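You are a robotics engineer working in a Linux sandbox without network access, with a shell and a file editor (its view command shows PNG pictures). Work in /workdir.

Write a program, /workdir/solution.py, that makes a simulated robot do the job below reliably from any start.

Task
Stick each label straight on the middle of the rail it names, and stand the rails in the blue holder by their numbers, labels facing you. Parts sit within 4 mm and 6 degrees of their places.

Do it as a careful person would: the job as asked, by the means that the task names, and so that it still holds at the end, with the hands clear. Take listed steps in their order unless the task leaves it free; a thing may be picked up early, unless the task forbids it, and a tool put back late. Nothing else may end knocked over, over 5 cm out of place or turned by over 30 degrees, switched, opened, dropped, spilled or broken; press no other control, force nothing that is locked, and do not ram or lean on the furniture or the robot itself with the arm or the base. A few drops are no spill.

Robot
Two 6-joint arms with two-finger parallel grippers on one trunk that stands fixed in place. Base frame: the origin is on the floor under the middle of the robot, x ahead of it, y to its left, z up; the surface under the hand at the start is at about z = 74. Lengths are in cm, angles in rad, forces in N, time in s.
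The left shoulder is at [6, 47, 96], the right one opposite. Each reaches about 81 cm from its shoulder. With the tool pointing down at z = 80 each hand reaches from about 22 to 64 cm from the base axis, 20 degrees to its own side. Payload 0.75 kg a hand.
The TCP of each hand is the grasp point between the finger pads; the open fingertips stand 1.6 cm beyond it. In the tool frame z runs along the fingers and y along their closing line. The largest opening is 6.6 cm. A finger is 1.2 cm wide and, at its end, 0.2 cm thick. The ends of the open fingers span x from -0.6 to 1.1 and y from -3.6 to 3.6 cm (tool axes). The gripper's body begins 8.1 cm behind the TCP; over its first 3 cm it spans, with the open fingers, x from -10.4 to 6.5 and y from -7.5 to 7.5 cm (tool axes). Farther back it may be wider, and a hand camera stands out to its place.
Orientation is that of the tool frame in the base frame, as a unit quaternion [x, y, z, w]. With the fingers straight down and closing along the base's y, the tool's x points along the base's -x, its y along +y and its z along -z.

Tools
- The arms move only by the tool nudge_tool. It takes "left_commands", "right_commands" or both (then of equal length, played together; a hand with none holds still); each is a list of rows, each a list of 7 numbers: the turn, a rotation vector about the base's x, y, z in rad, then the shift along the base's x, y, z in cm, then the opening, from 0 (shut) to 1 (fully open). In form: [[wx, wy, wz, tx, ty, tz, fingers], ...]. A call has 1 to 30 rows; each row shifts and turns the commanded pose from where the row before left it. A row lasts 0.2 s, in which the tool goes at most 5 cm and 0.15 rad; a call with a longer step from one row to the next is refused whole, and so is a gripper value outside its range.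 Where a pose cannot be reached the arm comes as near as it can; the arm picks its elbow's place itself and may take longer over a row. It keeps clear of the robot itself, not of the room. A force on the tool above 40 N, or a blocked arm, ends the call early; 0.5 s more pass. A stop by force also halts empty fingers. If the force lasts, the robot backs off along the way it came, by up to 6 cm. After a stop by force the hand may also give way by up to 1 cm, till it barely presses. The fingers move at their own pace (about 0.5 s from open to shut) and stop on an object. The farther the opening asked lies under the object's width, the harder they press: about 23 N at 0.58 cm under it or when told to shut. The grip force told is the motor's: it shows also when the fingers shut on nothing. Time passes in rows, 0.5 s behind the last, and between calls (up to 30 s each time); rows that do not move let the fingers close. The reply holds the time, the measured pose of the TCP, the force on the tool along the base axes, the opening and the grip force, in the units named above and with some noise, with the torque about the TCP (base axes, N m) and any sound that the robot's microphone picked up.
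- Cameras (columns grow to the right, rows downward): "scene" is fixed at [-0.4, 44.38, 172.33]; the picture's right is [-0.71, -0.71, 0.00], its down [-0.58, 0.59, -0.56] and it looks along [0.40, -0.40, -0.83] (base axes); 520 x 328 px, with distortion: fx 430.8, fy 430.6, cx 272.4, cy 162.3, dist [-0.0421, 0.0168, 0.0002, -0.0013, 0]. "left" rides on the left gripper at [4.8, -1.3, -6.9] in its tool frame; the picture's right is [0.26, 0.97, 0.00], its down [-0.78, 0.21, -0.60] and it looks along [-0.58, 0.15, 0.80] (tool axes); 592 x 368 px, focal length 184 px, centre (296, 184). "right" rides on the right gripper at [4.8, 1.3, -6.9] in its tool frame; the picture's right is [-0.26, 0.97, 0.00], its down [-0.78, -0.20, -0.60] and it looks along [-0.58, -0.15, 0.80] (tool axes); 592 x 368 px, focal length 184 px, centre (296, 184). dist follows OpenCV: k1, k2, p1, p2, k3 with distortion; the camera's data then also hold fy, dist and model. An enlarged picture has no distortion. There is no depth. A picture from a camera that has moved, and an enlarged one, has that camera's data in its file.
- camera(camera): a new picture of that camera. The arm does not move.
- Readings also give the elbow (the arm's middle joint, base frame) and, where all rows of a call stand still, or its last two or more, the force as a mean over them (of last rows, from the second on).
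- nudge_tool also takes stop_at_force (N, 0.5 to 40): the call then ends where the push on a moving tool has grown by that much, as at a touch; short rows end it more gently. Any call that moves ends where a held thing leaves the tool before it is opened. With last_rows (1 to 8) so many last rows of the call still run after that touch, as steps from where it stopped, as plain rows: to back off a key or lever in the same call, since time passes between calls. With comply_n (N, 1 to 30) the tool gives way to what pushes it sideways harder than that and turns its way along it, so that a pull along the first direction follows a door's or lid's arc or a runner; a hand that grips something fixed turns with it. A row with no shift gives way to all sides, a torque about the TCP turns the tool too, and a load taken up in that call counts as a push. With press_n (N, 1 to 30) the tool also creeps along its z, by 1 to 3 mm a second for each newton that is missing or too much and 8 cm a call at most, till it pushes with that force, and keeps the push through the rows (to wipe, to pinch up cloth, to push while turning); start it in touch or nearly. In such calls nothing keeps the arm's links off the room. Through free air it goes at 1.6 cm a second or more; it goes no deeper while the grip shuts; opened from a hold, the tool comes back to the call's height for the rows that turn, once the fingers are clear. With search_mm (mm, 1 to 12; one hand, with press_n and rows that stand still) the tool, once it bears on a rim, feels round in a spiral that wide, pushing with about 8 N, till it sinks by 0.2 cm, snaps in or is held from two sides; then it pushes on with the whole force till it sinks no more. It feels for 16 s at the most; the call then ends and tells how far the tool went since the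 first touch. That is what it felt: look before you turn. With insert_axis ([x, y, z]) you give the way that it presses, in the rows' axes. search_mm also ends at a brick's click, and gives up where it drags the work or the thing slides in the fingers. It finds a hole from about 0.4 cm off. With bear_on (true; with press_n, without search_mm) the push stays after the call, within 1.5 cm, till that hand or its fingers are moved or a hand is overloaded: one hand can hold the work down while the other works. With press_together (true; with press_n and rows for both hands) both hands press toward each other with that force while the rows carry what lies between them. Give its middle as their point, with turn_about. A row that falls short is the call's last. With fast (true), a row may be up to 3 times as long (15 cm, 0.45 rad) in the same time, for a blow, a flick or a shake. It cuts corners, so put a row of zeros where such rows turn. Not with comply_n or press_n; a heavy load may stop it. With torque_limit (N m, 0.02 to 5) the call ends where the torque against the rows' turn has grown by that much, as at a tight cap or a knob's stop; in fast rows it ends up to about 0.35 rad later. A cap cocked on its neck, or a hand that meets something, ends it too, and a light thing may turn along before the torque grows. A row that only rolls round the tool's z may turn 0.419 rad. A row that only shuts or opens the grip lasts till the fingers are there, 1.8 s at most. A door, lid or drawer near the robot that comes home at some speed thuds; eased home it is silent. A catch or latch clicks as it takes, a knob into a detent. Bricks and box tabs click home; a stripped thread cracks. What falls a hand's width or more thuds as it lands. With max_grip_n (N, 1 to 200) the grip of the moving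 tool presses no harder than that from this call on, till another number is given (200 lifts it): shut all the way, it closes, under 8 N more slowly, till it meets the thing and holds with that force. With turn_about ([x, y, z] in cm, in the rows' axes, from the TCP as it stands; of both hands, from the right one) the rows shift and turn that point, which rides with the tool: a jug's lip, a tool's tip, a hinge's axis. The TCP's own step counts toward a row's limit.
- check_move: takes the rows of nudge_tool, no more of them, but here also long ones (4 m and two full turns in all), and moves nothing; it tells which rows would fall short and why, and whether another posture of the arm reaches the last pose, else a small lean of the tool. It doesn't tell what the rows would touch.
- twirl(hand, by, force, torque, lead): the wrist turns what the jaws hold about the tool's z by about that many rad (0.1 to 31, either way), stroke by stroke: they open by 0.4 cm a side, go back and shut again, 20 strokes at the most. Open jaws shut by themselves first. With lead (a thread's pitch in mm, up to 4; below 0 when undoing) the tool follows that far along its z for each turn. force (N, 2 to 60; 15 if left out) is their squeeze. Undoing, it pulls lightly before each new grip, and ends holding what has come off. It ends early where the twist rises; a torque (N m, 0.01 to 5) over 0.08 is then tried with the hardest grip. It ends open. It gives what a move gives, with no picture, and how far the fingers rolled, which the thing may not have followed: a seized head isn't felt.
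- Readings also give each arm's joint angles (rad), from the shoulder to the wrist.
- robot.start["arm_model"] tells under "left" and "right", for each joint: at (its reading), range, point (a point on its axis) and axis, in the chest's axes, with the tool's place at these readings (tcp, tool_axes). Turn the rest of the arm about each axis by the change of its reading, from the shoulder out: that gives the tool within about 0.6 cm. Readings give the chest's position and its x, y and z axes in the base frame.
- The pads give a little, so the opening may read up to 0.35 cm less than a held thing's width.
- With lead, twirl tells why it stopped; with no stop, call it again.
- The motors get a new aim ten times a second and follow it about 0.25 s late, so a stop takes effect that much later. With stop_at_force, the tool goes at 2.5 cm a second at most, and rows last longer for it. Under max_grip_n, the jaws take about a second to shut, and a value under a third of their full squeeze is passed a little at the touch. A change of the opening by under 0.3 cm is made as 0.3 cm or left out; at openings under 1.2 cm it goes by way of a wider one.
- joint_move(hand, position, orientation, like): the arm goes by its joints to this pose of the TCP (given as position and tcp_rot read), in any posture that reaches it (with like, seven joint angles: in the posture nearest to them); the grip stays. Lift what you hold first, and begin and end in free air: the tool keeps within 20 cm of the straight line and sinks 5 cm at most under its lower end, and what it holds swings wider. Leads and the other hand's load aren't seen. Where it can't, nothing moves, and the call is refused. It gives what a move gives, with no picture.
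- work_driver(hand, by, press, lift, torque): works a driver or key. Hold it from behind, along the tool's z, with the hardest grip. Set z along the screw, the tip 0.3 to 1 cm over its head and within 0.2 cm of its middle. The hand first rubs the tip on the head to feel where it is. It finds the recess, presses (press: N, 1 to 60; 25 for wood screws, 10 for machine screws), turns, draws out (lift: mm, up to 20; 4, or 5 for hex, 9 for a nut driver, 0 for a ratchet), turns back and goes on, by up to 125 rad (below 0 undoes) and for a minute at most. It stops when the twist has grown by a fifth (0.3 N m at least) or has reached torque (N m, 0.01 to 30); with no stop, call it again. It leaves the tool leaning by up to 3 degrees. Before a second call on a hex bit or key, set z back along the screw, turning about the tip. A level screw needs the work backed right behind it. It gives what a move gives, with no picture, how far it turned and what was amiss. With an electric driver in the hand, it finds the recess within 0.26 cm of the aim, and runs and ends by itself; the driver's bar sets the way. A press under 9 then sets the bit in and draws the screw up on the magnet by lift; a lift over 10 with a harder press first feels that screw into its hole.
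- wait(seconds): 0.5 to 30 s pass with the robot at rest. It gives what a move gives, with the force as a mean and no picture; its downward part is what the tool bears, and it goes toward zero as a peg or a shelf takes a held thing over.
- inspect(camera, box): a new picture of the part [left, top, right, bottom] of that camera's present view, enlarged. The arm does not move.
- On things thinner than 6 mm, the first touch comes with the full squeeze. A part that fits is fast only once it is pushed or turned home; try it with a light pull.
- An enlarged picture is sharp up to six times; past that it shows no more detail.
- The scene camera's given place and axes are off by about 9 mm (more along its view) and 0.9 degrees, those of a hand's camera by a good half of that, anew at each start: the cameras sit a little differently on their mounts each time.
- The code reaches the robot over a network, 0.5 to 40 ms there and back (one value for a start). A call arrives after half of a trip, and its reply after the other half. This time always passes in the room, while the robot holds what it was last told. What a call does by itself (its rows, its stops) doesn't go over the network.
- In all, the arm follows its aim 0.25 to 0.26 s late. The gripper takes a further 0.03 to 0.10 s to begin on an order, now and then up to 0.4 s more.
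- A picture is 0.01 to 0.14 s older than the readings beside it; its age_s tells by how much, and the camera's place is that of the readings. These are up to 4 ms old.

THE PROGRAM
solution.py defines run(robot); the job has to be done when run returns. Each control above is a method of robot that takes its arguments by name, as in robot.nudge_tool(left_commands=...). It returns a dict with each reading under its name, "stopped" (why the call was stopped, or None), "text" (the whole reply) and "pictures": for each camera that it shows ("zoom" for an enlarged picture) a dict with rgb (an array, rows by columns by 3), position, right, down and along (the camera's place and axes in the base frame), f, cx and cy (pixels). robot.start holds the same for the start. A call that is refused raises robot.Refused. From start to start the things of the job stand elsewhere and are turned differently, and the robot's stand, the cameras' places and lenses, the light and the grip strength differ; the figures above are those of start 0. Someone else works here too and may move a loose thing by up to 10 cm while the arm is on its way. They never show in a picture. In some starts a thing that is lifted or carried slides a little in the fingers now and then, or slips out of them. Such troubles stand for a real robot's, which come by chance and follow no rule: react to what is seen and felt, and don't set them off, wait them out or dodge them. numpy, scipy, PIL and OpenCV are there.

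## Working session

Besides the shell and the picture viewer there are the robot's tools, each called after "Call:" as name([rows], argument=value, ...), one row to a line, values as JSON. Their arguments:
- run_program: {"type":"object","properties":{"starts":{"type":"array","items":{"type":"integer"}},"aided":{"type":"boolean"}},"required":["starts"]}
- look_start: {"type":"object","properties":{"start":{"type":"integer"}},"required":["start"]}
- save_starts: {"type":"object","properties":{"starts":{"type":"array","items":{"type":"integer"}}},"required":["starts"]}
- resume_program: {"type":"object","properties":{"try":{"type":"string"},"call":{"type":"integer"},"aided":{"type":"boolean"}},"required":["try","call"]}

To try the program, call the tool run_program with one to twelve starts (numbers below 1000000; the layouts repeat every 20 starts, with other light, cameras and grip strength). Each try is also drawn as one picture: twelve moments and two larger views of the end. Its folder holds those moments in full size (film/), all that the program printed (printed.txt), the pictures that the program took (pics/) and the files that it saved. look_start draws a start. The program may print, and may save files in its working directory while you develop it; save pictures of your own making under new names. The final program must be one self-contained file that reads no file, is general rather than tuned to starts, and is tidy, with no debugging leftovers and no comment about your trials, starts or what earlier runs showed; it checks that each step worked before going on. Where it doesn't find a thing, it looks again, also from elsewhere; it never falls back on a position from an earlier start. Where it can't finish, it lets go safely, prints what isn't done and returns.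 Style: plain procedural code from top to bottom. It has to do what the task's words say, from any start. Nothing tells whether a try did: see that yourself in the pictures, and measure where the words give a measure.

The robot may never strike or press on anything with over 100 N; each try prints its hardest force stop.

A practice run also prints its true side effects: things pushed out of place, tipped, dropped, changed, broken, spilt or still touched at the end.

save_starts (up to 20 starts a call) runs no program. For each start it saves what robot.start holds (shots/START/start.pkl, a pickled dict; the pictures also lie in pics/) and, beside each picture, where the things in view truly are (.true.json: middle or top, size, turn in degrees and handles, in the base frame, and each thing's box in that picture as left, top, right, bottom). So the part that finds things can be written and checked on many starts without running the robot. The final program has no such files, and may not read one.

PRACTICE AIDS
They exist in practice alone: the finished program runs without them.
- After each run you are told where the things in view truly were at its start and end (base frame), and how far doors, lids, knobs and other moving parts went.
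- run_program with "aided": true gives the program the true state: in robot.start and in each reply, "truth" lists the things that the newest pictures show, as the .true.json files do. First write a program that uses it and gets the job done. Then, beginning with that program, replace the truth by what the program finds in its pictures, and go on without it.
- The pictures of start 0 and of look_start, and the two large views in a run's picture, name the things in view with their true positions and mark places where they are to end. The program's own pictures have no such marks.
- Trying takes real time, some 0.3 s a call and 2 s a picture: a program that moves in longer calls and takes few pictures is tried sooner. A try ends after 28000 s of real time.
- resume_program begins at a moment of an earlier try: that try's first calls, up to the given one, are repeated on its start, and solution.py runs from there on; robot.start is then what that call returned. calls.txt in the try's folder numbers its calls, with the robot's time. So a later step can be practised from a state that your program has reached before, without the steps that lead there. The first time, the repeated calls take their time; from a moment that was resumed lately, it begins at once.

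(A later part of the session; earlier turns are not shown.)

```bash
cd /workdir && cat src/a_base.py
```

```text
"""Label the four rails and stand them in the blue holder.

Lengths are in cm and poses are 4 x 4 matrices in the base frame.  The arms' readings are off by
some degrees, so one Kalman filter learns each arm's joint offsets and camera mount together with
the places of the things, from the edges that the hand cameras see.
"""
import re
from itertools import islice, permutations, product

import cv2
import numpy as np

S = {}          # the robot, its last readings and all that has been learnt so far
HANDS = ("left", "right")


class Trouble(Exception):
    """A step did not work."""


class DeadEnd(Trouble):
    """A step can't be taken as things stand."""


# ---------------------------------------------------------------- geometry

inv = np.linalg.inv
norm = np.linalg.norm
rad = np.radians


def unit(v):
    return np.array(v, float) / norm(v)


def wrap(angle):
    return (angle + np.pi) % (2 * np.pi) - np.pi


def turn(vector):
    return cv2.Rodrigues(np.array(vector, float))[0]


def turn_vector(R):
    v = np.array([R[2, 1] - R[1, 2], R[0, 2] - R[2, 0], R[1, 0] - R[0, 1]]) / 2
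    sine, cosine = norm(v), (np.trace(R) - 1) / 2
    if cosine < -0.99:
        return cv2.Rodrigues(R)[0].ravel()
    return v * (np.arctan2(sine, cosine) / sine if sine > 1e-9 else 1)


def frame(R=np.eye(3), p=(0, 0, 0)):
    T = np.eye(4)
    T[:3, :3], T[:3, 3] = R, p
    return T


def shift(x=0, y=0, z=0):
    return frame(p=(x, y, z))


def about_x(a):
    c, s = np.cos(a), np.sin(a)
    return np.array([[1, 0, 0, 0], [0, c, -s, 0], [0, s, c, 0], [0, 0, 0, 1.0]])


def about_y(a):
    c, s = np.cos(a), np.sin(a)
    return np.array([[c, 0, s, 0], [0, 1, 0, 0], [-s, 0, c, 0], [0, 0, 0, 1.0]])


def about_z(a):
    c, s = np.cos(a), np.sin(a)
    return np.array([[c, -s, 0, 0], [s, c, 0, 0], [0, 0, 1, 0], [0, 0, 0, 1.0]])


def apply(T, points):
    return np.asarray(points, float) @ T[:3, :3].T + T[:3, 3]


def small_move(d):
    return frame(turn(d[3:]), d[:3])


def difference(A, B):
    """The shift and turn, in the axes of A, that lead from A to B."""
    D = inv(A) @ B
    return np.r_[D[:3, 3], turn_vector(D[:3, :3])]


def between(A, B, share):
    return A @ small_move(difference(A, B) * share)


def pointing(heading, pitch, roll=0):
    """Fingers along a heading, pitched below the level; at roll 0 the camera is underneath."""
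    return about_z(heading) @ about_y(np.pi / 2 + pitch) @ about_z(roll)


def yaw_of(v):
    return np.arctan2(v[1], v[0])


# ---------------------------------------------------------------- the arms

SHOULDER = {"left": np.array([6.0, 47.0, 96.0]), "right": np.array([6.0, -47.0, 96.0])}
UPPER_ARM, ELBOW_BEND, FOREARM, HAND = 30.585, 0.19595, 30.0, 19.97
JOINT_RANGE = np.array([[-3.05, -1.81, 0.04, -3.05, -1.83, -3.05], [3.05, 1.22, 3.1, 3.05, 2.19, 3.05]])
FRICTION_LAG = np.array([0.0025, 0.012, 0.0065, 0.004, 0.005, 0.003])
FULL_GAP = 6.6
TIP = np.array([0.36, 0.0, 1.5])       # middle of the shut fingertips in the tool frame


def forward(hand, q):
    a, b = q[1] + ELBOW_BEND, q[1] + q[2]
    wrist = shift(UPPER_ARM * np.sin(a) + FOREARM * np.sin(b), 0, UPPER_ARM * np.cos(a) + FOREARM * np.cos(b))
    return (shift(*SHOULDER[hand]) @ about_z(q[0]) @ wrist @ about_y(b) @ about_z(q[3])
            @ about_y(q[4]) @ about_z(q[5]) @ shift(z=HAND))


def inverse(hand, T):
    """Joint angles with the elbow up and the wrist bent down; None where the arm is too short."""
    wrist = T[:3, 3] - HAND * T[:3, 2] - SHOULDER[hand]
    d = norm(wrist)
    if not 2 < d < UPPER_ARM + FOREARM - 0.01:
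        return None
    waist, lean = yaw_of(wrist), np.arccos(wrist[2] / d)
    a = lean - np.arccos((UPPER_ARM ** 2 + d * d - FOREARM ** 2) / (2 * UPPER_ARM * d))
    b = lean + np.arccos((FOREARM ** 2 + d * d - UPPER_ARM ** 2) / (2 * FOREARM * d))
    M = (about_z(waist) @ about_y(b)).T[:3, :3] @ T[:3, :3]
    return np.array([waist, a - ELBOW_BEND, b - a + ELBOW_BEND, np.arctan2(M[1, 2], M[0, 2]),
                     np.arccos(np.clip(M[2, 2], -1, 1)), np.arctan2(M[2, 1], -M[2, 0])])


def joints(hand):
    q = np.array(S["reading"][hand + "_joint angles"])[[0, 1, 3, 4, 5, 6]]
    return q * [-1, 1, 1, -1, 1, -1] if hand == "left" else q


def gap(hand):
    return S["reading"][hand + "_finger_gap"]


def joint_errors(hand, q, x=None):
    """True minus read joint angles: fixed offsets, and a sag that grows with the reach."""
    e = value(hand, x)
    a, b = np.sin(q[1] + ELBOW_BEND), np.sin(q[1] + q[2])
    return e[:6] + [0, e[6] * (a + b - 1.2), e[7] * (b - 0.9), 0, 0, 0]


def tool_pose(hand):
    q = joints(hand)
    return forward(hand, q + joint_errors(hand, q))


def joints_for(hand, T):
    """What the joints have to read for the tool to be truly at T; None if out of reach."""
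    q = inverse(hand, T)
    if q is None:
        return None
    q = q - joint_errors(hand, q)
    return q if (q > JOINT_RANGE[0]).all() and (q < JOINT_RANGE[1]).all() else None


# ---------------------------------------------------------------- the filter

def add_unknown(name, mean, spread):
    """Enter an unknown in the filter, or forget what was known of it."""
    if name not in S["index"]:
        n = len(S["x"])
        S["index"][name] = slice(n, n + len(mean))
        S["x"], S["P"] = np.pad(S["x"], (0, len(mean))), np.pad(S["P"], (0, len(mean)))
    i = S["index"][name]
    S["x"][i] = mean
    S["P"][i, :] = S["P"][:, i] = 0
    S["P"][i, i] = np.diag(np.square(spread))


def value(name, x=None):
    return (S["x"] if x is None else x)[S["index"][name]]


def sensitivity(pose_of, names, x):
    """The pose that the state x stands for, and how it changes with the named unknowns."""
    T, H = pose_of(x), np.zeros((6, len(x)))
    for name in names:
        for k in range(S["index"][name].start, S["index"][name].stop):
            nudged = x.copy()
            nudged[k] += 1e-4
            H[:, k] = difference(T, pose_of(nudged)) / 1e-4
    return T, H


def learn(pose_of, names, seen, noise):
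    """An iterated Kalman update from a seen pose; one too far from the expected is left out."""
    x = S["x"]
    for _ in range(3):
        expected, H = sensitivity(pose_of, names, x)
        residual = difference(expected, seen) + H @ (x - S["x"])
        weight = inv(H @ S["P"] @ H.T + noise)
        gain = S["P"] @ H.T @ weight
        x = S["x"] + gain @ residual
    if not residual @ weight @ residual < 45:
        return False
    P = S["P"] - gain @ H @ S["P"]
    S["x"], S["P"] = x, (P + P.T) / 2
    return True


# ---------------------------------------------------------------- moving

def play(hand, rows, **options):
    for k in range(0, len(rows), 30):
        part = [[float(v) for v in row] for row in rows[k:k + 30]]
        S["reading"] = S["robot"].nudge_tool(**{hand + "_commands": part}, **options)
        if S["reading"]["stopped"]:
            return False
    return True


def rows_through(hand, path):
    poses = [forward(hand, q) for q in path]
    return np.array([np.r_[turn_vector(B[:3, :3] @ A[:3, :3].T), B[:3, 3] - A[:3, 3], S["grip"][hand]]
                     for A, B in zip(poses, poses[1:])])


def shortfall(hand, poses):
    """By how much the robot would fall short of the poses in order to keep clear of itself."""
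    path = [joints_for(hand, T) for T in poses]
    if any(q is None for q in path):
        return np.inf
    rows = rows_through(hand, [*np.linspace(joints(hand), path[0], 9), *path[1:]])
    text = S["robot"].check_move(**{hand + "_commands": rows.tolist()})["text"]
    return max((float(cm) for row, cm in re.findall(r"row (\d+): [^;]*; short by ([\d.]+)", text) if int(row) >= 8),
               default=0)


def rows_along(hand, path, step=4.5):
    """Rows that follow a path of joint angles."""
    rows = []
    for q0, q1 in zip(path, path[1:]):
        for n in range(1, 200):
            part = rows_through(hand, np.linspace(q0, q1, n + 1))
            if (norm(part[:, :3], axis=1).max() < 0.14 and norm(part[:, 3:6], axis=1).max() < step
                    and np.abs(q1 - q0).max() / n < 0.2):
                break
        rows += list(part)
    return rows


def with_opening(hand, rows, opening):
    """The same move, with the fingers going to a new opening on the way."""
    change = opening / FULL_GAP - S["grip"][hand]
    stages = max(1, int(abs(change) * FULL_GAP / 0.4))
    parts = -(-stages // len(rows))
    rows = np.repeat(np.array(rows) / parts, parts, axis=0)
    rows[:, 6] = S["grip"][hand] + change * np.ceil(np.arange(1, len(rows) + 1) * stages / len(rows)) / stages
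    rows[:, 6], S["grip"][hand] = np.clip(rows[:, 6], 0, 1), opening / FULL_GAP
    return rows


def follow(hand, path, step=4.5, opening=None):
    """Lead the joints along a path; each one's command runs ahead by what friction holds back.
    What they fall short beyond that is made up for in the next move."""
    start, lag, before = joints(hand), S["lag"][hand], S["lead"][hand]
    commands, last = [start + before], start
    for q in path:
        moves = np.abs(q - last) > 0.0016
        lead = 0.85 * lag * np.sign(q - last) * moves
        last = np.where(moves, q, last)
        commands.append(last + lead)
    rows = rows_along(hand, commands, step)
    done = play(hand, rows if opening is None else with_opening(hand, rows, opening))
    S["lead"][hand] = np.clip(commands[-1] - joints(hand), -lag, lag) if done else np.zeros(6)
    return done


def settle(hand, q, within=0.1, tries=8):
    """Each move ends a little off by chance: try again till the tool is near enough."""
    for k in range(tries):
        d = difference(forward(hand, joints(hand)), forward(hand, q))
        if norm(d[:3]) < within * (1 + k / tries) and norm(d[3:]) < 0.01 + within / 15:
            break
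        if k > 1 and norm(d[:3]) > within + 1:
            raise Trouble(f"the {hand} arm is held back")
        follow(hand, [q])


def line(hand, poses, step=3.0):
    """Joint path on which the tool goes straight from pose to pose; None if it can't."""
    path = []
    for A, B in zip(poses, poses[1:]):
        d = difference(A, B)
        n = int(max(norm(d[:3]) / step, norm(d[3:]) / 0.12)) + 1
        path += [joints_for(hand, between(A, B, k / n)) for k in range(1, n + 1)]
    if any(q is None for q in path) or (len(path) > 1 and np.abs(np.diff(path, axis=0)).max() > 1):
        return None
    return path


def slide(hand, *poses, step=3.0, within=0.1, **options):
    """Go in straight lines through the poses, and settle on the last unless within is None."""
    path = line(hand, [tool_pose(hand), *poses], step)
    if path is None:
        raise Trouble(f"the {hand} arm can't reach")
    done = follow(hand, path, **options)
    if done and within:
        settle(hand, path[-1], within)
    return done


def creep(hand, goal, step=0.35):
    """Go straight to a pose in small steps, which the arm keeps to best; False if the tool is held back."""
    start = tool_pose(hand)
    count = int(norm(difference(start, goal)[:3]) / step) + 1
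    for k in range(1, count + 1):
        T = between(start, goal, k / count)
        if not slide(hand, T, within=None) or norm(difference(tool_pose(hand), T)[:3]) > 0.8:
            return False
    return True


def set_grip(hand, opening, **options):
    S["grip"][hand] = opening / FULL_GAP
    play(hand, [[0] * 6 + [S["grip"][hand]]], **options)
```

```bash
cd /workdir && cat src/b_see.py src/c_things.py
```

```text
# ---------------------------------------------------------------- edges in pictures

FINGER_EDGES = [((0.83, 0.16, 1.6), (1.67, 1.9, -2.5), 20), ((0.85, 0.01, 1.5), (-0.124, 0, 1.47), 8),
                ((-0.124, 0, 1.47), (-1.718, 0.434, -2.995), 20)]
FINGER_HULLS = [[(0.85, 0, 1.55), (0.83, 0.16, 1.6), (-0.15, 0, 1.5), (1.67, 1.9, -2.5), (1.65, 0.4, -2.5),
                 (-3.05, 0.8, -6.7), (-3.05, 3, -6.7), (2.05, 2.8, -4.5)],
                [(1.65, 0.4, -2.5), (1.75, 2.4, -2.7), (2.65, 0.5, -3.6), (2.65, 2.4, -3.6), (2.95, 0.6, -4.4),
                 (2.95, 2.5, -4.4), (2.75, 0.7, -6), (2.75, 2.7, -6), (-1.25, 0.7, -6.7), (-1.25, 3, -6.7)]]


def camera_frame(picture):
    U, _, V = np.linalg.svd(np.stack([picture["right"], picture["down"], picture["along"]], 1))
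    return frame(U @ V, picture["position"])


def look(hand, box=None):
    """A picture of the hand's camera, or an enlarged part of its view."""
    if box is None:
        picture = S["robot"].camera(camera=hand)["pictures"][hand]
    else:
        picture = S["robot"].inspect(camera=hand, box=[int(v) for v in box])["pictures"]["zoom"]
    q = joints(hand)
    view = dict(picture, hand=hand, q=q, gap=gap(hand),
                read=camera_frame(picture) @ inv(S["mount"][hand]) @ inv(forward(hand, q)),
                light=cv2.GaussianBlur(picture["rgb"].astype(np.float32), (0, 0), 0.7) + 12)
    view["hidden"] = finger_mask(view)
    log_view(view)  # DEV
    return view


def mount(hand, x=None):
    e = value(hand + " camera", x)
    return S["mount"][hand] @ small_move(e)


def camera_pose(view, x=None):
    hand, q = view["hand"], view["q"]
    return view["read"] @ forward(hand, q + joint_errors(hand, q, x)) @ mount(hand, x)


def pixels(view, points):
    """Where points given in the camera's axes appear."""
    depth = np.maximum(points[..., 2:], 0.5)
    return view["f"] * points[..., :2] / depth + [view["cx"] - 0.5, view["cy"] - 0.5]


def sample(image, uv, outside=None):
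    uv = uv.astype(np.float32)
    border = cv2.BORDER_REPLICATE if outside is None else cv2.BORDER_CONSTANT
    return cv2.remap(image, uv[..., 0], uv[..., 1], cv2.INTER_LINEAR, borderMode=border, borderValue=outside or 0)


def on_finger(points, side, opening):
    return (np.array(points, float) + [0, opening / 2, 0]) * [1, side, 1]


def cover(view, mask, points, grow=0):
    """Paint the outline of points given in the camera's axes into a mask."""
    hull = cv2.convexHull(np.clip(pixels(view, points), -20000, 20000).astype(np.int32))
    cv2.fillConvexPoly(mask, hull, 1)
    if grow:
        cv2.polylines(mask, [hull], True, 1, int(2 * grow * view["f"] / 184) + 1)


def finger_mask(view):
    mask = np.zeros(view["rgb"].shape[:2], np.uint8)
    for side in (1, -1):
        for hull in FINGER_HULLS:
            cover(view, mask, apply(inv(mount(view["hand"])), on_finger(hull, side, view["gap"])), 2.5)
    return mask


def edge(a, b, inside, sign, count):
    """Points on an edge; each row: place, direction, way to the inside, +1 / -1 / 0 for a
    brighter / darker / unknown inside."""
    a, b = np.array(a, float), np.array(b, float)
    along = unit(b - a)
    inward = unit(inside - a - ((inside - a) @ along) * along)
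    return np.array([np.r_[a + (b - a) * (k + 0.5) / count, along, inward, sign] for k in range(count)])


def outline(corners, sign, spacing=0.25, sides=(0, 1, 2, 3)):
    C = np.array(corners, float)
    return np.vstack([edge(C[k], C[(k + 1) % 4], C.mean(0), sign, max(2, int(norm(C[k] - C[(k + 1) % 4]) / spacing)))
                      for k in sides])


def rectangle(x0, x1, y0, y1, z=0):
    return [(x0, y0, z), (x1, y0, z), (x1, y1, z), (x0, y1, z)]


def moved(model, T):
    return np.c_[apply(T, model[:, :3]), model[:, 3:6] @ T[:3, :3].T, model[:, 6:9] @ T[:3, :3].T, model[:, 9]]


def find_edges(view, model, T, radius, hidden):
    """The strongest edge across each model point: its place, normal, weight, and if it's in sight."""
    points = apply(T, model[:, :3])
    uv = pixels(view, points)
    along = pixels(view, apply(T, model[:, :3] + 0.01 * model[:, 3:6])) - uv
    along /= norm(along, axis=1)[:, None] + 1e-9
    normal = np.c_[-along[:, 1], along[:, 0]]
    inward = pixels(view, apply(T, model[:, :3] + 0.01 * model[:, 6:9])) - uv
    normal *= np.where((inward * normal).sum(1) < 0, -1, 1)[:, None]
    s = np.arange(-radius - 1, radius + 1.01, 0.5)
    across = uv[:, None] + s[None, :, None] * normal[:, None]
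    profile = np.mean([sample(view["light"], across + k * along[:, None]) for k in (-3, -1.5, 0, 1.5, 3)], axis=0)
    slope, s = (profile[:, 4:] - profile[:, :-4]) / profile.mean(1, keepdims=True), s[2:-2]
    greenness = slope @ np.float32((-0.5, 1, -0.5))
    strength = np.where(model[:, 9:] * slope.mean(2) < 0, 0, np.sqrt((slope ** 2).mean(2) + 1.5 * greenness ** 2))
    low, mid, high = strength[:, :-2], strength[:, 1:-1], strength[:, 2:]
    peaks = np.sqrt(mid) * (mid >= np.maximum(low, high)) * (1 - 0.4 * (s[1:-1] / radius) ** 2)
    best = (np.arange(len(model)), peaks.argmax(1))
    low, mid, high = low[best], mid[best], high[best]
    offset = s[1:-1][best[1]] + 0.25 * np.clip((low - high) / np.minimum(low - 2 * mid + high, -1e-6), -1, 1)
    found = uv + offset[:, None] * normal
    size = np.array(view["rgb"].shape[1::-1])
    seen = (uv > 2).all(1) & (uv < size - 3).all(1) & (points[:, 2] > 1)
    if hidden is not None:
        seen &= sample(hidden, np.stack([uv, found], 1)).max(1) == 0
    return found, normal, seen * (peaks[best] > 0) * np.clip((mid - 0.025) / 0.08, 0, 1), seen


def fit_edges(view, model, expected, spread, radii, hidden, start=None):
    """The pose, in the camera's axes, that lays the model on the picture's edges.  spread is the
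    covariance of the expected pose."""
    T, stiffness = (expected if start is None else start), inv(spread)
    for radius in radii:
        found, normal, weight, seen = find_edges(view, model, T, radius, hidden)
        for share in (0.6, 0.4, 0.3, 0.25):
            points = apply(T, model[:, :3])
            error = ((pixels(view, points) - found) * normal).sum(1)
            depth = np.maximum(points[:, 2:], 0.5)
            slope = (np.c_[normal, -(normal * points[:, :2]).sum(1) / depth[:, 0]] * view["f"] / depth) @ T[:3, :3]
            J = np.c_[slope, np.cross(model[:, :3], slope)]
            scale = max(0.7, radius * share)
            w = weight / (1 + (error / scale) ** 2) ** 2 / (4 * scale ** 2)
            information = J.T @ (J * w[:, None])
            T = T @ small_move(-np.linalg.solve(information + stiffness,
                                                J.T @ (w * error) + stiffness @ difference(expected, T)))
    good = (weight > 0.2) & (np.abs(error) < 1.2)
    return dict(pose=T, information=information, good=good, seen=seen, count=good.sum(),
                share=good.sum() / max(seen.sum(), 1))


def search_edges(view, model, expected, spread, hidden):
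    """Like fit_edges, but from several first guesses where the expected pose is vague."""
    points = model[::7, :3]
    uv = pixels(view, apply(expected, points))
    inside = (uv > 0).all(1) & (uv < view["rgb"].shape[1::-1]).all(1)
    root, chance = np.linalg.cholesky(spread), np.random.default_rng(0)
    guesses = [expected @ small_move(root @ chance.normal(size=6)) for _ in range(48)]
    blur = np.mean([norm(pixels(view, apply(T, points)) - uv, axis=1)[inside].mean() for T in guesses]
                   ) if inside.any() else 0
    radii = [r for r in (12, 8, 5) if r < 2.5 * blur + 3] + [3, 2, 2]
    best = fit_edges(view, model, expected, 4 * spread, radii, hidden)
    starts = [(expected, (3, 2, 2))] + [(T, radii) for T in guesses[:max(0, int(2 * blur - 6))]]
    for T, radii in starts:
        if best["share"] > 0.87 and best["count"] > 40:
            break
        best = max(best, fit_edges(view, model, expected, 4 * spread, radii, hidden, T), key=lambda f: f["count"])
    return best


def measure(view, model, pose_of, names, hidden, slack=(0.05, 0.003), least=(30, 0.55), accept=None):
    """Find a model near where the filter expects it in the picture, and learn from that."""
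    if len(model) < least[0]:
        return False
    expected, H = sensitivity(pose_of, names, S["x"])
    floor = np.diag(np.repeat(slack, 3) ** 2)
    fit = search_edges(view, model, expected, H @ S["P"] @ H.T + 4 * floor, hidden)
    fit["noise"] = inv(fit["information"] + np.diag([0.01] * 3 + [1] * 3)) + floor
    ok = (fit["count"] >= least[0] and fit["share"] >= least[1] and (accept is None or accept(fit))
          and learn(pose_of, names, fit["pose"], fit["noise"]))
    note(view, model, fit, names, ok)  # DEV
    return ok


def fingers_model(opening):
    return np.vstack([edge(*on_finger([a, b, (0.15, 0.6, -0.6)], side, opening), -1, count)[1:-1]
                      for side in (1, -1) for a, b, count in FINGER_EDGES])


def measure_fingers(view):
    hand = view["hand"]
    return measure(view, fingers_model(view["gap"]), lambda x: inv(mount(hand, x)), [hand + " camera"],
                   None, (0.015, 0.002), (50, 0.6))


# ---------------------------------------------------------------- the things

RAIL_LENGTH = {"grey": 15.0, "oak": 18.0, "white": 21.0, "walnut": 24.0}
RAIL_WIDTH, RAIL_THICKNESS = 5.5, 1.8
LABEL_PITCH, DISPENSER_HEIGHT = 6.0, 7.55
POCKET_PITCH, HOLDER_HEIGHT, POCKET_FLOOR = 7.17, 4.8, 0.8
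SWATCH = (-0.07, 1.75, 1.07, 2.78)
LABEL_MODEL = np.vstack([outline(rectangle(-2, 2, -3, 3), 1), outline(rectangle(*SWATCH), -1)])
ON_FACE = shift(z=RAIL_THICKNESS / 2)
PLATFORM = (shift(-15, 0, 80.5), np.array([33.0, 60.0, 3.0]))       # the robot's own


def place(name, x=None):
    """Frame of a thing on the table: x to its right, y along it or away from its front."""
    px, py, yaw = value(name, x)
    height = DISPENSER_HEIGHT if name == "dispenser" else 0 if name == "holder" else RAIL_THICKNESS / 2
    return shift(px, py, value("table", x)[0] + height) @ about_z(yaw)


def set_place(name, T, spread=(0.3, 0.3, 0.02)):
    add_unknown(name, [T[0, 3], T[1, 3], yaw_of(T[:2, 0])], spread)
    S["where"][name] = "table"


def label_slot(k):
    return shift((k - 1.5) * LABEL_PITCH)


def pocket(number, x=None):
    return place("holder", x) @ shift((number - 2.5) * POCKET_PITCH, 0, POCKET_FLOOR)


def standing(name, x=None):
    """Frame of a rail that stands in its pocket with the label to the front."""
    return pocket(S["number"][name], x) @ shift(z=RAIL_LENGTH[name] / 2) @ about_x(np.pi / 2)


def in_hand(x=None):
    """The held rail's frame in the tool's; it may have slid and turned between the pads."""
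    pads = shift(*apply(S["grasp"], TIP - (0, 0, 0.7)))
    return inv(S["grasp"]) @ pads @ small_move(value("slip", x)) @ inv(pads)


def pose(name):
    where = S["where"][name]
    return place(name) if where == "table" else standing(name) if where == "holder" else tool_pose(where) @ in_hand()


def shape(name):
    """The boxes that make up a thing: middle and half sizes."""
    if name == "holder":
        return [(shift(z=2.4), np.array([14.75, 2.0, 2.4])), (shift(z=0.4), np.array([17.2, 3.3, 0.4]))]
    if name == "dispenser":
        return [(shift(0, 4.15, -3.8), np.array([12.5, 4.75, 3.75]))]
    return [(np.eye(4), np.array([RAIL_WIDTH, RAIL_LENGTH[name], RAIL_THICKNESS]) / 2)]


def boxes(but=()):
    return [PLATFORM] + [(pose(name) @ B, half) for name in S["where"] if name not in but for B, half in shape(name)]


def corners(half):
    return np.array([(a, b, c) for a in (1, -1) for b in (1, -1) for c in (1, -1)]) * half


def blocked(eye, points, obstacles, grow):
    """Which points are hidden from the eye by one of the boxes."""
    hit = np.zeros(points.shape[:-1], bool)
    for B, half in obstacles:
        start = apply(inv(B), eye)
        way = apply(inv(B), points) - start + 1e-9
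        near, far = (-np.sign(way) * (half + grow) - start) / way, (np.sign(way) * (half + grow) - start) / way
        hit |= np.maximum(near.max(-1), 0) < np.minimum(far.min(-1), 1)
    return hit


def model_of(name):
    """All the edges of a thing."""
    if name == "dispenser":
        parts = [outline(rectangle(-11.95, 11.95, -0.6, 8.38), 1, 0.4, (1, 2, 3))]
        parts += [moved(LABEL_MODEL, T) for T in S["on liner"].values()]
    elif name == "holder":
        parts = [outline(rectangle(-14.73, 14.73, -2, 2, HOLDER_HEIGHT), 0, 0.5, (1, 2, 3)),
                 outline(rectangle(-17.2, 17.2, -3.3, 3.3, POCKET_FLOOR), 0, 0.8)]
        for k in range(4):
            middle = shift((k - 1.5) * POCKET_PITCH)
            parts += [moved(outline(rectangle(-3.11, 3.11, -1.21, 1.21, HOLDER_HEIGHT), -1, 0.35), middle),
                      moved(outline(rectangle(-1.53, 1.53, 1.12, 3.97, 2.0), 1), middle @ about_x(np.pi / 2))]
    else:
        ends = corners(shape(name)[0][1])
        parts = [edge(a, b, np.zeros(3), 0, int(norm(a - b) * (2.5 if a[1] != b[1] else 4)))[1:-1]
                 for a in ends for b in ends if (a != b).sum() == 1 and (a >= b).all()]
    return np.vstack(parts)


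def with_label(name):
    """A thing's edges and those of its label, which tell its ends apart; on white only the swatch shows."""
    if name not in S["on rail"]:
        return model_of(name)
    label = outline(rectangle(*SWATCH), -1, 0.12) if name == "white" else LABEL_MODEL
    return np.vstack([model_of(name), moved(label, S["on rail"][name])])


def in_sight(view, name, T, model):
    """The part of a thing's model that nothing hides when the thing is at T."""
    eye, points = camera_pose(view)[:3, 3], apply(T, model[:, :3])
    own = [(T @ B, half) for B, half in shape(name)]
    return model[~blocked(eye, points, own, -0.04) & ~blocked(eye, points, boxes([name]), 0.15)]


# ---------------------------------------------------------------- finding things by colour

# lightness, warmth and greenness (logarithms of colour ratios) less those of the table, and their spreads
COLOURS = {"table": ((-0.05, 0, 0), (0.4, 0.1, 0.03)), "walnut": ((-0.45, 0.25, -0.14), (0.25, 0.09, 0.04)),
           "white": ((0.62, 0, -0.095), (0.18, 0.12, 0.035)), "oak": ((0.06, 0.59, -0.055), (0.3, 0.12, 0.04)),
           "grey": ((-0.1, -0.045, -0.1), (0.22, 0.08, 0.03)), "holder": ((-0.3, -0.95, -0.17), (0.5, 0.22, 0.07))}
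KINDS = list(COLOURS) + ["other", "unseen"]
CELL = 0.5
GRID = np.stack(np.meshgrid(np.arange(0, 90, CELL), np.arange(-90, 70, CELL)), -1)


def tones(light):
    r, g, b = np.moveaxis(np.log(light - 8), -1, 0)
    return np.stack([(r + g + b) / 3, r - b, g - (r + b) / 2], -1)


def kinds(view):
    """For each pixel, the index in KINDS of what it looks like."""
    if "kinds" not in view:
        c = tones(cv2.GaussianBlur(view["light"], (0, 0), 1))
        green = (c[..., 2] > 0.055) & (np.abs(c[..., 1] - 0.1) < 0.3) & (view["hidden"] == 0)
        if green.mean() > 0.04:
            S["table tones"][view["hand"]] = np.median(c[green], axis=0)
        c = c - S["table tones"][view["hand"]]
        unlike = [norm((c - mean) / spread, axis=2) for mean, spread in COLOURS.values()]
        view["kinds"] = np.argmin(unlike + [np.full(green.shape, 2.7)], axis=0).astype(np.uint8)
        view["kinds"][view["hidden"] > 0] = KINDS.index("unseen")
    return view["kinds"]


def kinds_at(view, points):
    """The kinds that are seen at points given in the camera's axes."""
    uv = pixels(view, points).astype(np.float32)
    uv[points[..., 2] < 1] = -9
    return cv2.remap(kinds(view), uv[..., 0], uv[..., 1], cv2.INTER_NEAREST, borderValue=KINDS.index("unseen"))


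def from_above(view, height, but):
    """The picture's kinds laid on a level plane over the table."""
    points = np.dstack([GRID, np.full(GRID.shape[:2], value("table")[0] + height)])
    C = camera_pose(view)
    plan = kinds_at(view, apply(inv(C), points))
    slanting = norm(points - C[:3, 3], axis=2) > 2.2 * (C[2, 3] - points[0, 0, 2])
    plan[slanting | blocked(C[:3, 3], points, boxes(but), 0)] = KINDS.index("unseen")
    return plan


def spot(view, name):
    """Where in the picture a patch of the thing's colour and size lies; None if nowhere."""
    if name == "holder":
        kind, height, inner, outer = "holder", 3.0, (14.5, 1.8), (19.0, 5.0)
    elif name == "dispenser":
        kind, height, inner, outer = "white", DISPENSER_HEIGHT, (11.6, 4.2), (12.6, 5.1)
    else:
        half = shape(name)[0][1][:2]
        kind, height, inner, outer = name, RAIL_THICKNESS, half - 0.3, half + 0.7
    plan = from_above(view, height, [name])
    alike = (plan == KINDS.index(kind)).astype(np.float32)
    inside = 2 * alike - (plan != KINDS.index("unseen"))
    around = np.float32([{"table": 1, "oak": 0, "walnut": 0, "unseen": 0, kind: -2}.get(k, -1) for k in KINDS])[plan]
    if alike.sum() * CELL ** 2 < 1.5 * inner[0] * inner[1]:
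        return None
    steps = np.arange(-44, 45) * CELL
    square, best = np.stack(np.meshgrid(steps, steps), -1), (1.0, None)
    for yaw in rad(np.arange(-180, 0, 4)):
        local = square @ about_z(yaw)[:2, :2]
        off = np.abs(local)
        body, ring = (off < inner).all(2), (off < np.add(outer, 1.5)).all(2) & (off > outer).any(2)
        if name == "dispenser":
            ring &= local[..., 1] > -inner[1]       # the labels stand out there
        elif name in S["on rail"]:
            body &= (off > (2.3, 3.3)).any(2)
        filled, framed = cv2.filter2D(inside, -1, body / body.sum()), cv2.filter2D(around, -1, ring / ring.sum())
        score = (filled + framed) * (filled > 0.55) * (framed > 0.25)
        if score.max() > best[0]:
            best = score.max(), shift(*GRID.reshape(-1, 2)[score.argmax()]) @ about_z(yaw)
    if best[1] is None:
        return None
    return best[1] @ (shift(y=-3.7) if name == "dispenser" else np.eye(4))


def looks_like(view, name, T):
    """Whether the ends of a thing at T, in the camera's axes, would lie on pixels of its colour."""
    if name == "holder":
        kind, points = name, [(x, y, HOLDER_HEIGHT) for x in (11, 12, 13, 14) for y in (-1.6, 1.6)]
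    elif name == "dispenser":
        kind, points = "white", [(x, y, 0) for x in (8, 9, 10, 11) for y in (4, 5, 6, 7.5)]
    else:
        kind, points = name, [(x, RAIL_LENGTH[name] / 2 - y, 0.9) for x in (-2, 0, 2) for y in (0.6, 1.4, 2.2, 3.5)]
    points = apply(T, np.r_[points, np.multiply(points, (1, -1, 1) if name in RAIL_LENGTH else (-1, 1, 1))])
    C = camera_pose(view)
    seen = kinds_at(view, points[None])[0][~blocked(C[:3, 3], apply(C, points), boxes([name]), 0.3)]
    return (seen == KINDS.index(kind)).sum() >= 0.75 * (seen != KINDS.index("unseen")).sum()


def refine(view, name, fits=None):
    """Measure a thing near its known place; given a list, only put the fit in there."""
    def accept(fit):
        alike = looks_like(view, name, fit["pose"]) or (
            fits is None and fit["share"] > 0.85 and np.diag(fit["noise"])[:2].max() < 0.2 ** 2)
        if alike and fits is not None:
            fits.append(fit)
        return alike and fits is None

    hand, way = view["hand"], camera_pose(view)[:3, 3] - place(name)[:3, 3]
    model = in_sight(view, name, place(name), model_of(name) if fits is None else with_label(name))
    return norm(way) < np.clip(way[2] / 0.45, 25, 58) and measure(
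        view, model, lambda x: inv(camera_pose(view, x)) @ place(name, x),
        [hand, hand + " camera", name, "table"], view["hidden"], least=(60, 0.62), accept=accept)


def look_alikes(name):
    """The moves after which a thing looks much the same."""
    if name in RAIL_LENGTH:
        return [np.eye(4), about_z(np.pi)] if name in S["on rail"] else [np.eye(4)]
    return [shift(k * (POCKET_PITCH if name == "holder" else LABEL_PITCH)) for k in (0, -1, 1)]


def discover(view, name):
    """Look for a thing anywhere in the picture; if it isn't where it was, forget its old place."""
    guess, hand, fits = spot(view, name), view["hand"], []
    if guess is None:
        return False
    known = S["where"].get(name) == "table"
    if known and name in RAIL_LENGTH and guess[:2, 0] @ place(name)[:2, 0] < 0:
        guess = guess @ about_z(np.pi)
    before = S["x"].copy(), S["P"].copy(), dict(S["index"]), dict(S["where"])
    for look_alike in look_alikes(name):
        set_place(name, guess @ look_alike, (0.7, 0.7, 0.04))
        refine(view, name, fits)
    S["x"], S["P"], S["index"], S["where"] = before
    fit = max(fits, key=lambda f: f["count"], default=None)
    if fit is None or fit["share"] < 0.7:
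        return False
    finding = (lambda x: inv(camera_pose(view, x)) @ place(name, x), [hand, hand + " camera", name, "table"],
               fit["pose"], fit["noise"])
    if not (known and learn(*finding)):
        set_place(name, camera_pose(view) @ fit["pose"], (5, 5, 0.3))
        learn(*finding)
    return True


def is_standing(view, name):
    """Whether a rail is seen in its pocket, where it may lean a little."""
    foot = shift(y=-RAIL_LENGTH[name] / 2)
    model = moved(in_sight(view, name, standing(name), model_of(name)), inv(foot))
    if len(model) < 60:
        return False
    expected = inv(camera_pose(view)) @ standing(name) @ foot
    fit = search_edges(view, model, expected, np.diag(np.square((0.25, 0.2, 0.25, 0.03, 0.02, 0.015))), view["hidden"])
    off = difference(expected, fit["pose"])
    good = fit["count"] > 60 and fit["share"] > 0.82 and norm(off[:3]) < 1.2 and norm(off[3:]) < 0.17
    note(view, model, fit, ["standing"], good); say("standing", off.round(2), fit["count"], round(fit["share"], 2))  # DEV
    return good


def find(view, name):
    return (S["where"].get(name) == "table" and refine(view, name)) or discover(view, name)


def begin(robot):
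    S.clear()
    S.update({"robot": robot, "reading": robot.start, "x": np.zeros(0), "P": np.zeros((0, 0)),
              "on liner": {k: label_slot(k) for k in range(4)}, "label in hand": None, "lost": set(), "true": set(),
              "to clutter": np.where(GRID[..., 0] < 50, 50 - GRID[..., 0], 0)})
    S.update({key: {} for key in ("index", "grip", "lag", "lead", "mount", "where", "on rail", "missed", "table tones")})
    add_unknown("table", [74.0], [0.15])
    for hand in HANDS:
        S["grip"][hand], S["lag"][hand], S["lead"][hand] = 1.0, FRICTION_LAG.copy(), np.zeros(6)
        S["mount"][hand] = inv(forward(hand, joints(hand))) @ camera_frame(robot.start["pictures"][hand])
        S["table tones"][hand] = np.array([4.7, 0.1, 0.1])
        add_unknown(hand, np.zeros(8), [0.008, 0.012, 0.012, 0.03, 0.025, 0.05, 0.004, 0.006])
        add_unknown(hand + " camera", np.zeros(6), [0.3, 0.3, 0.7, 0.008, 0.008, 0.008])
```

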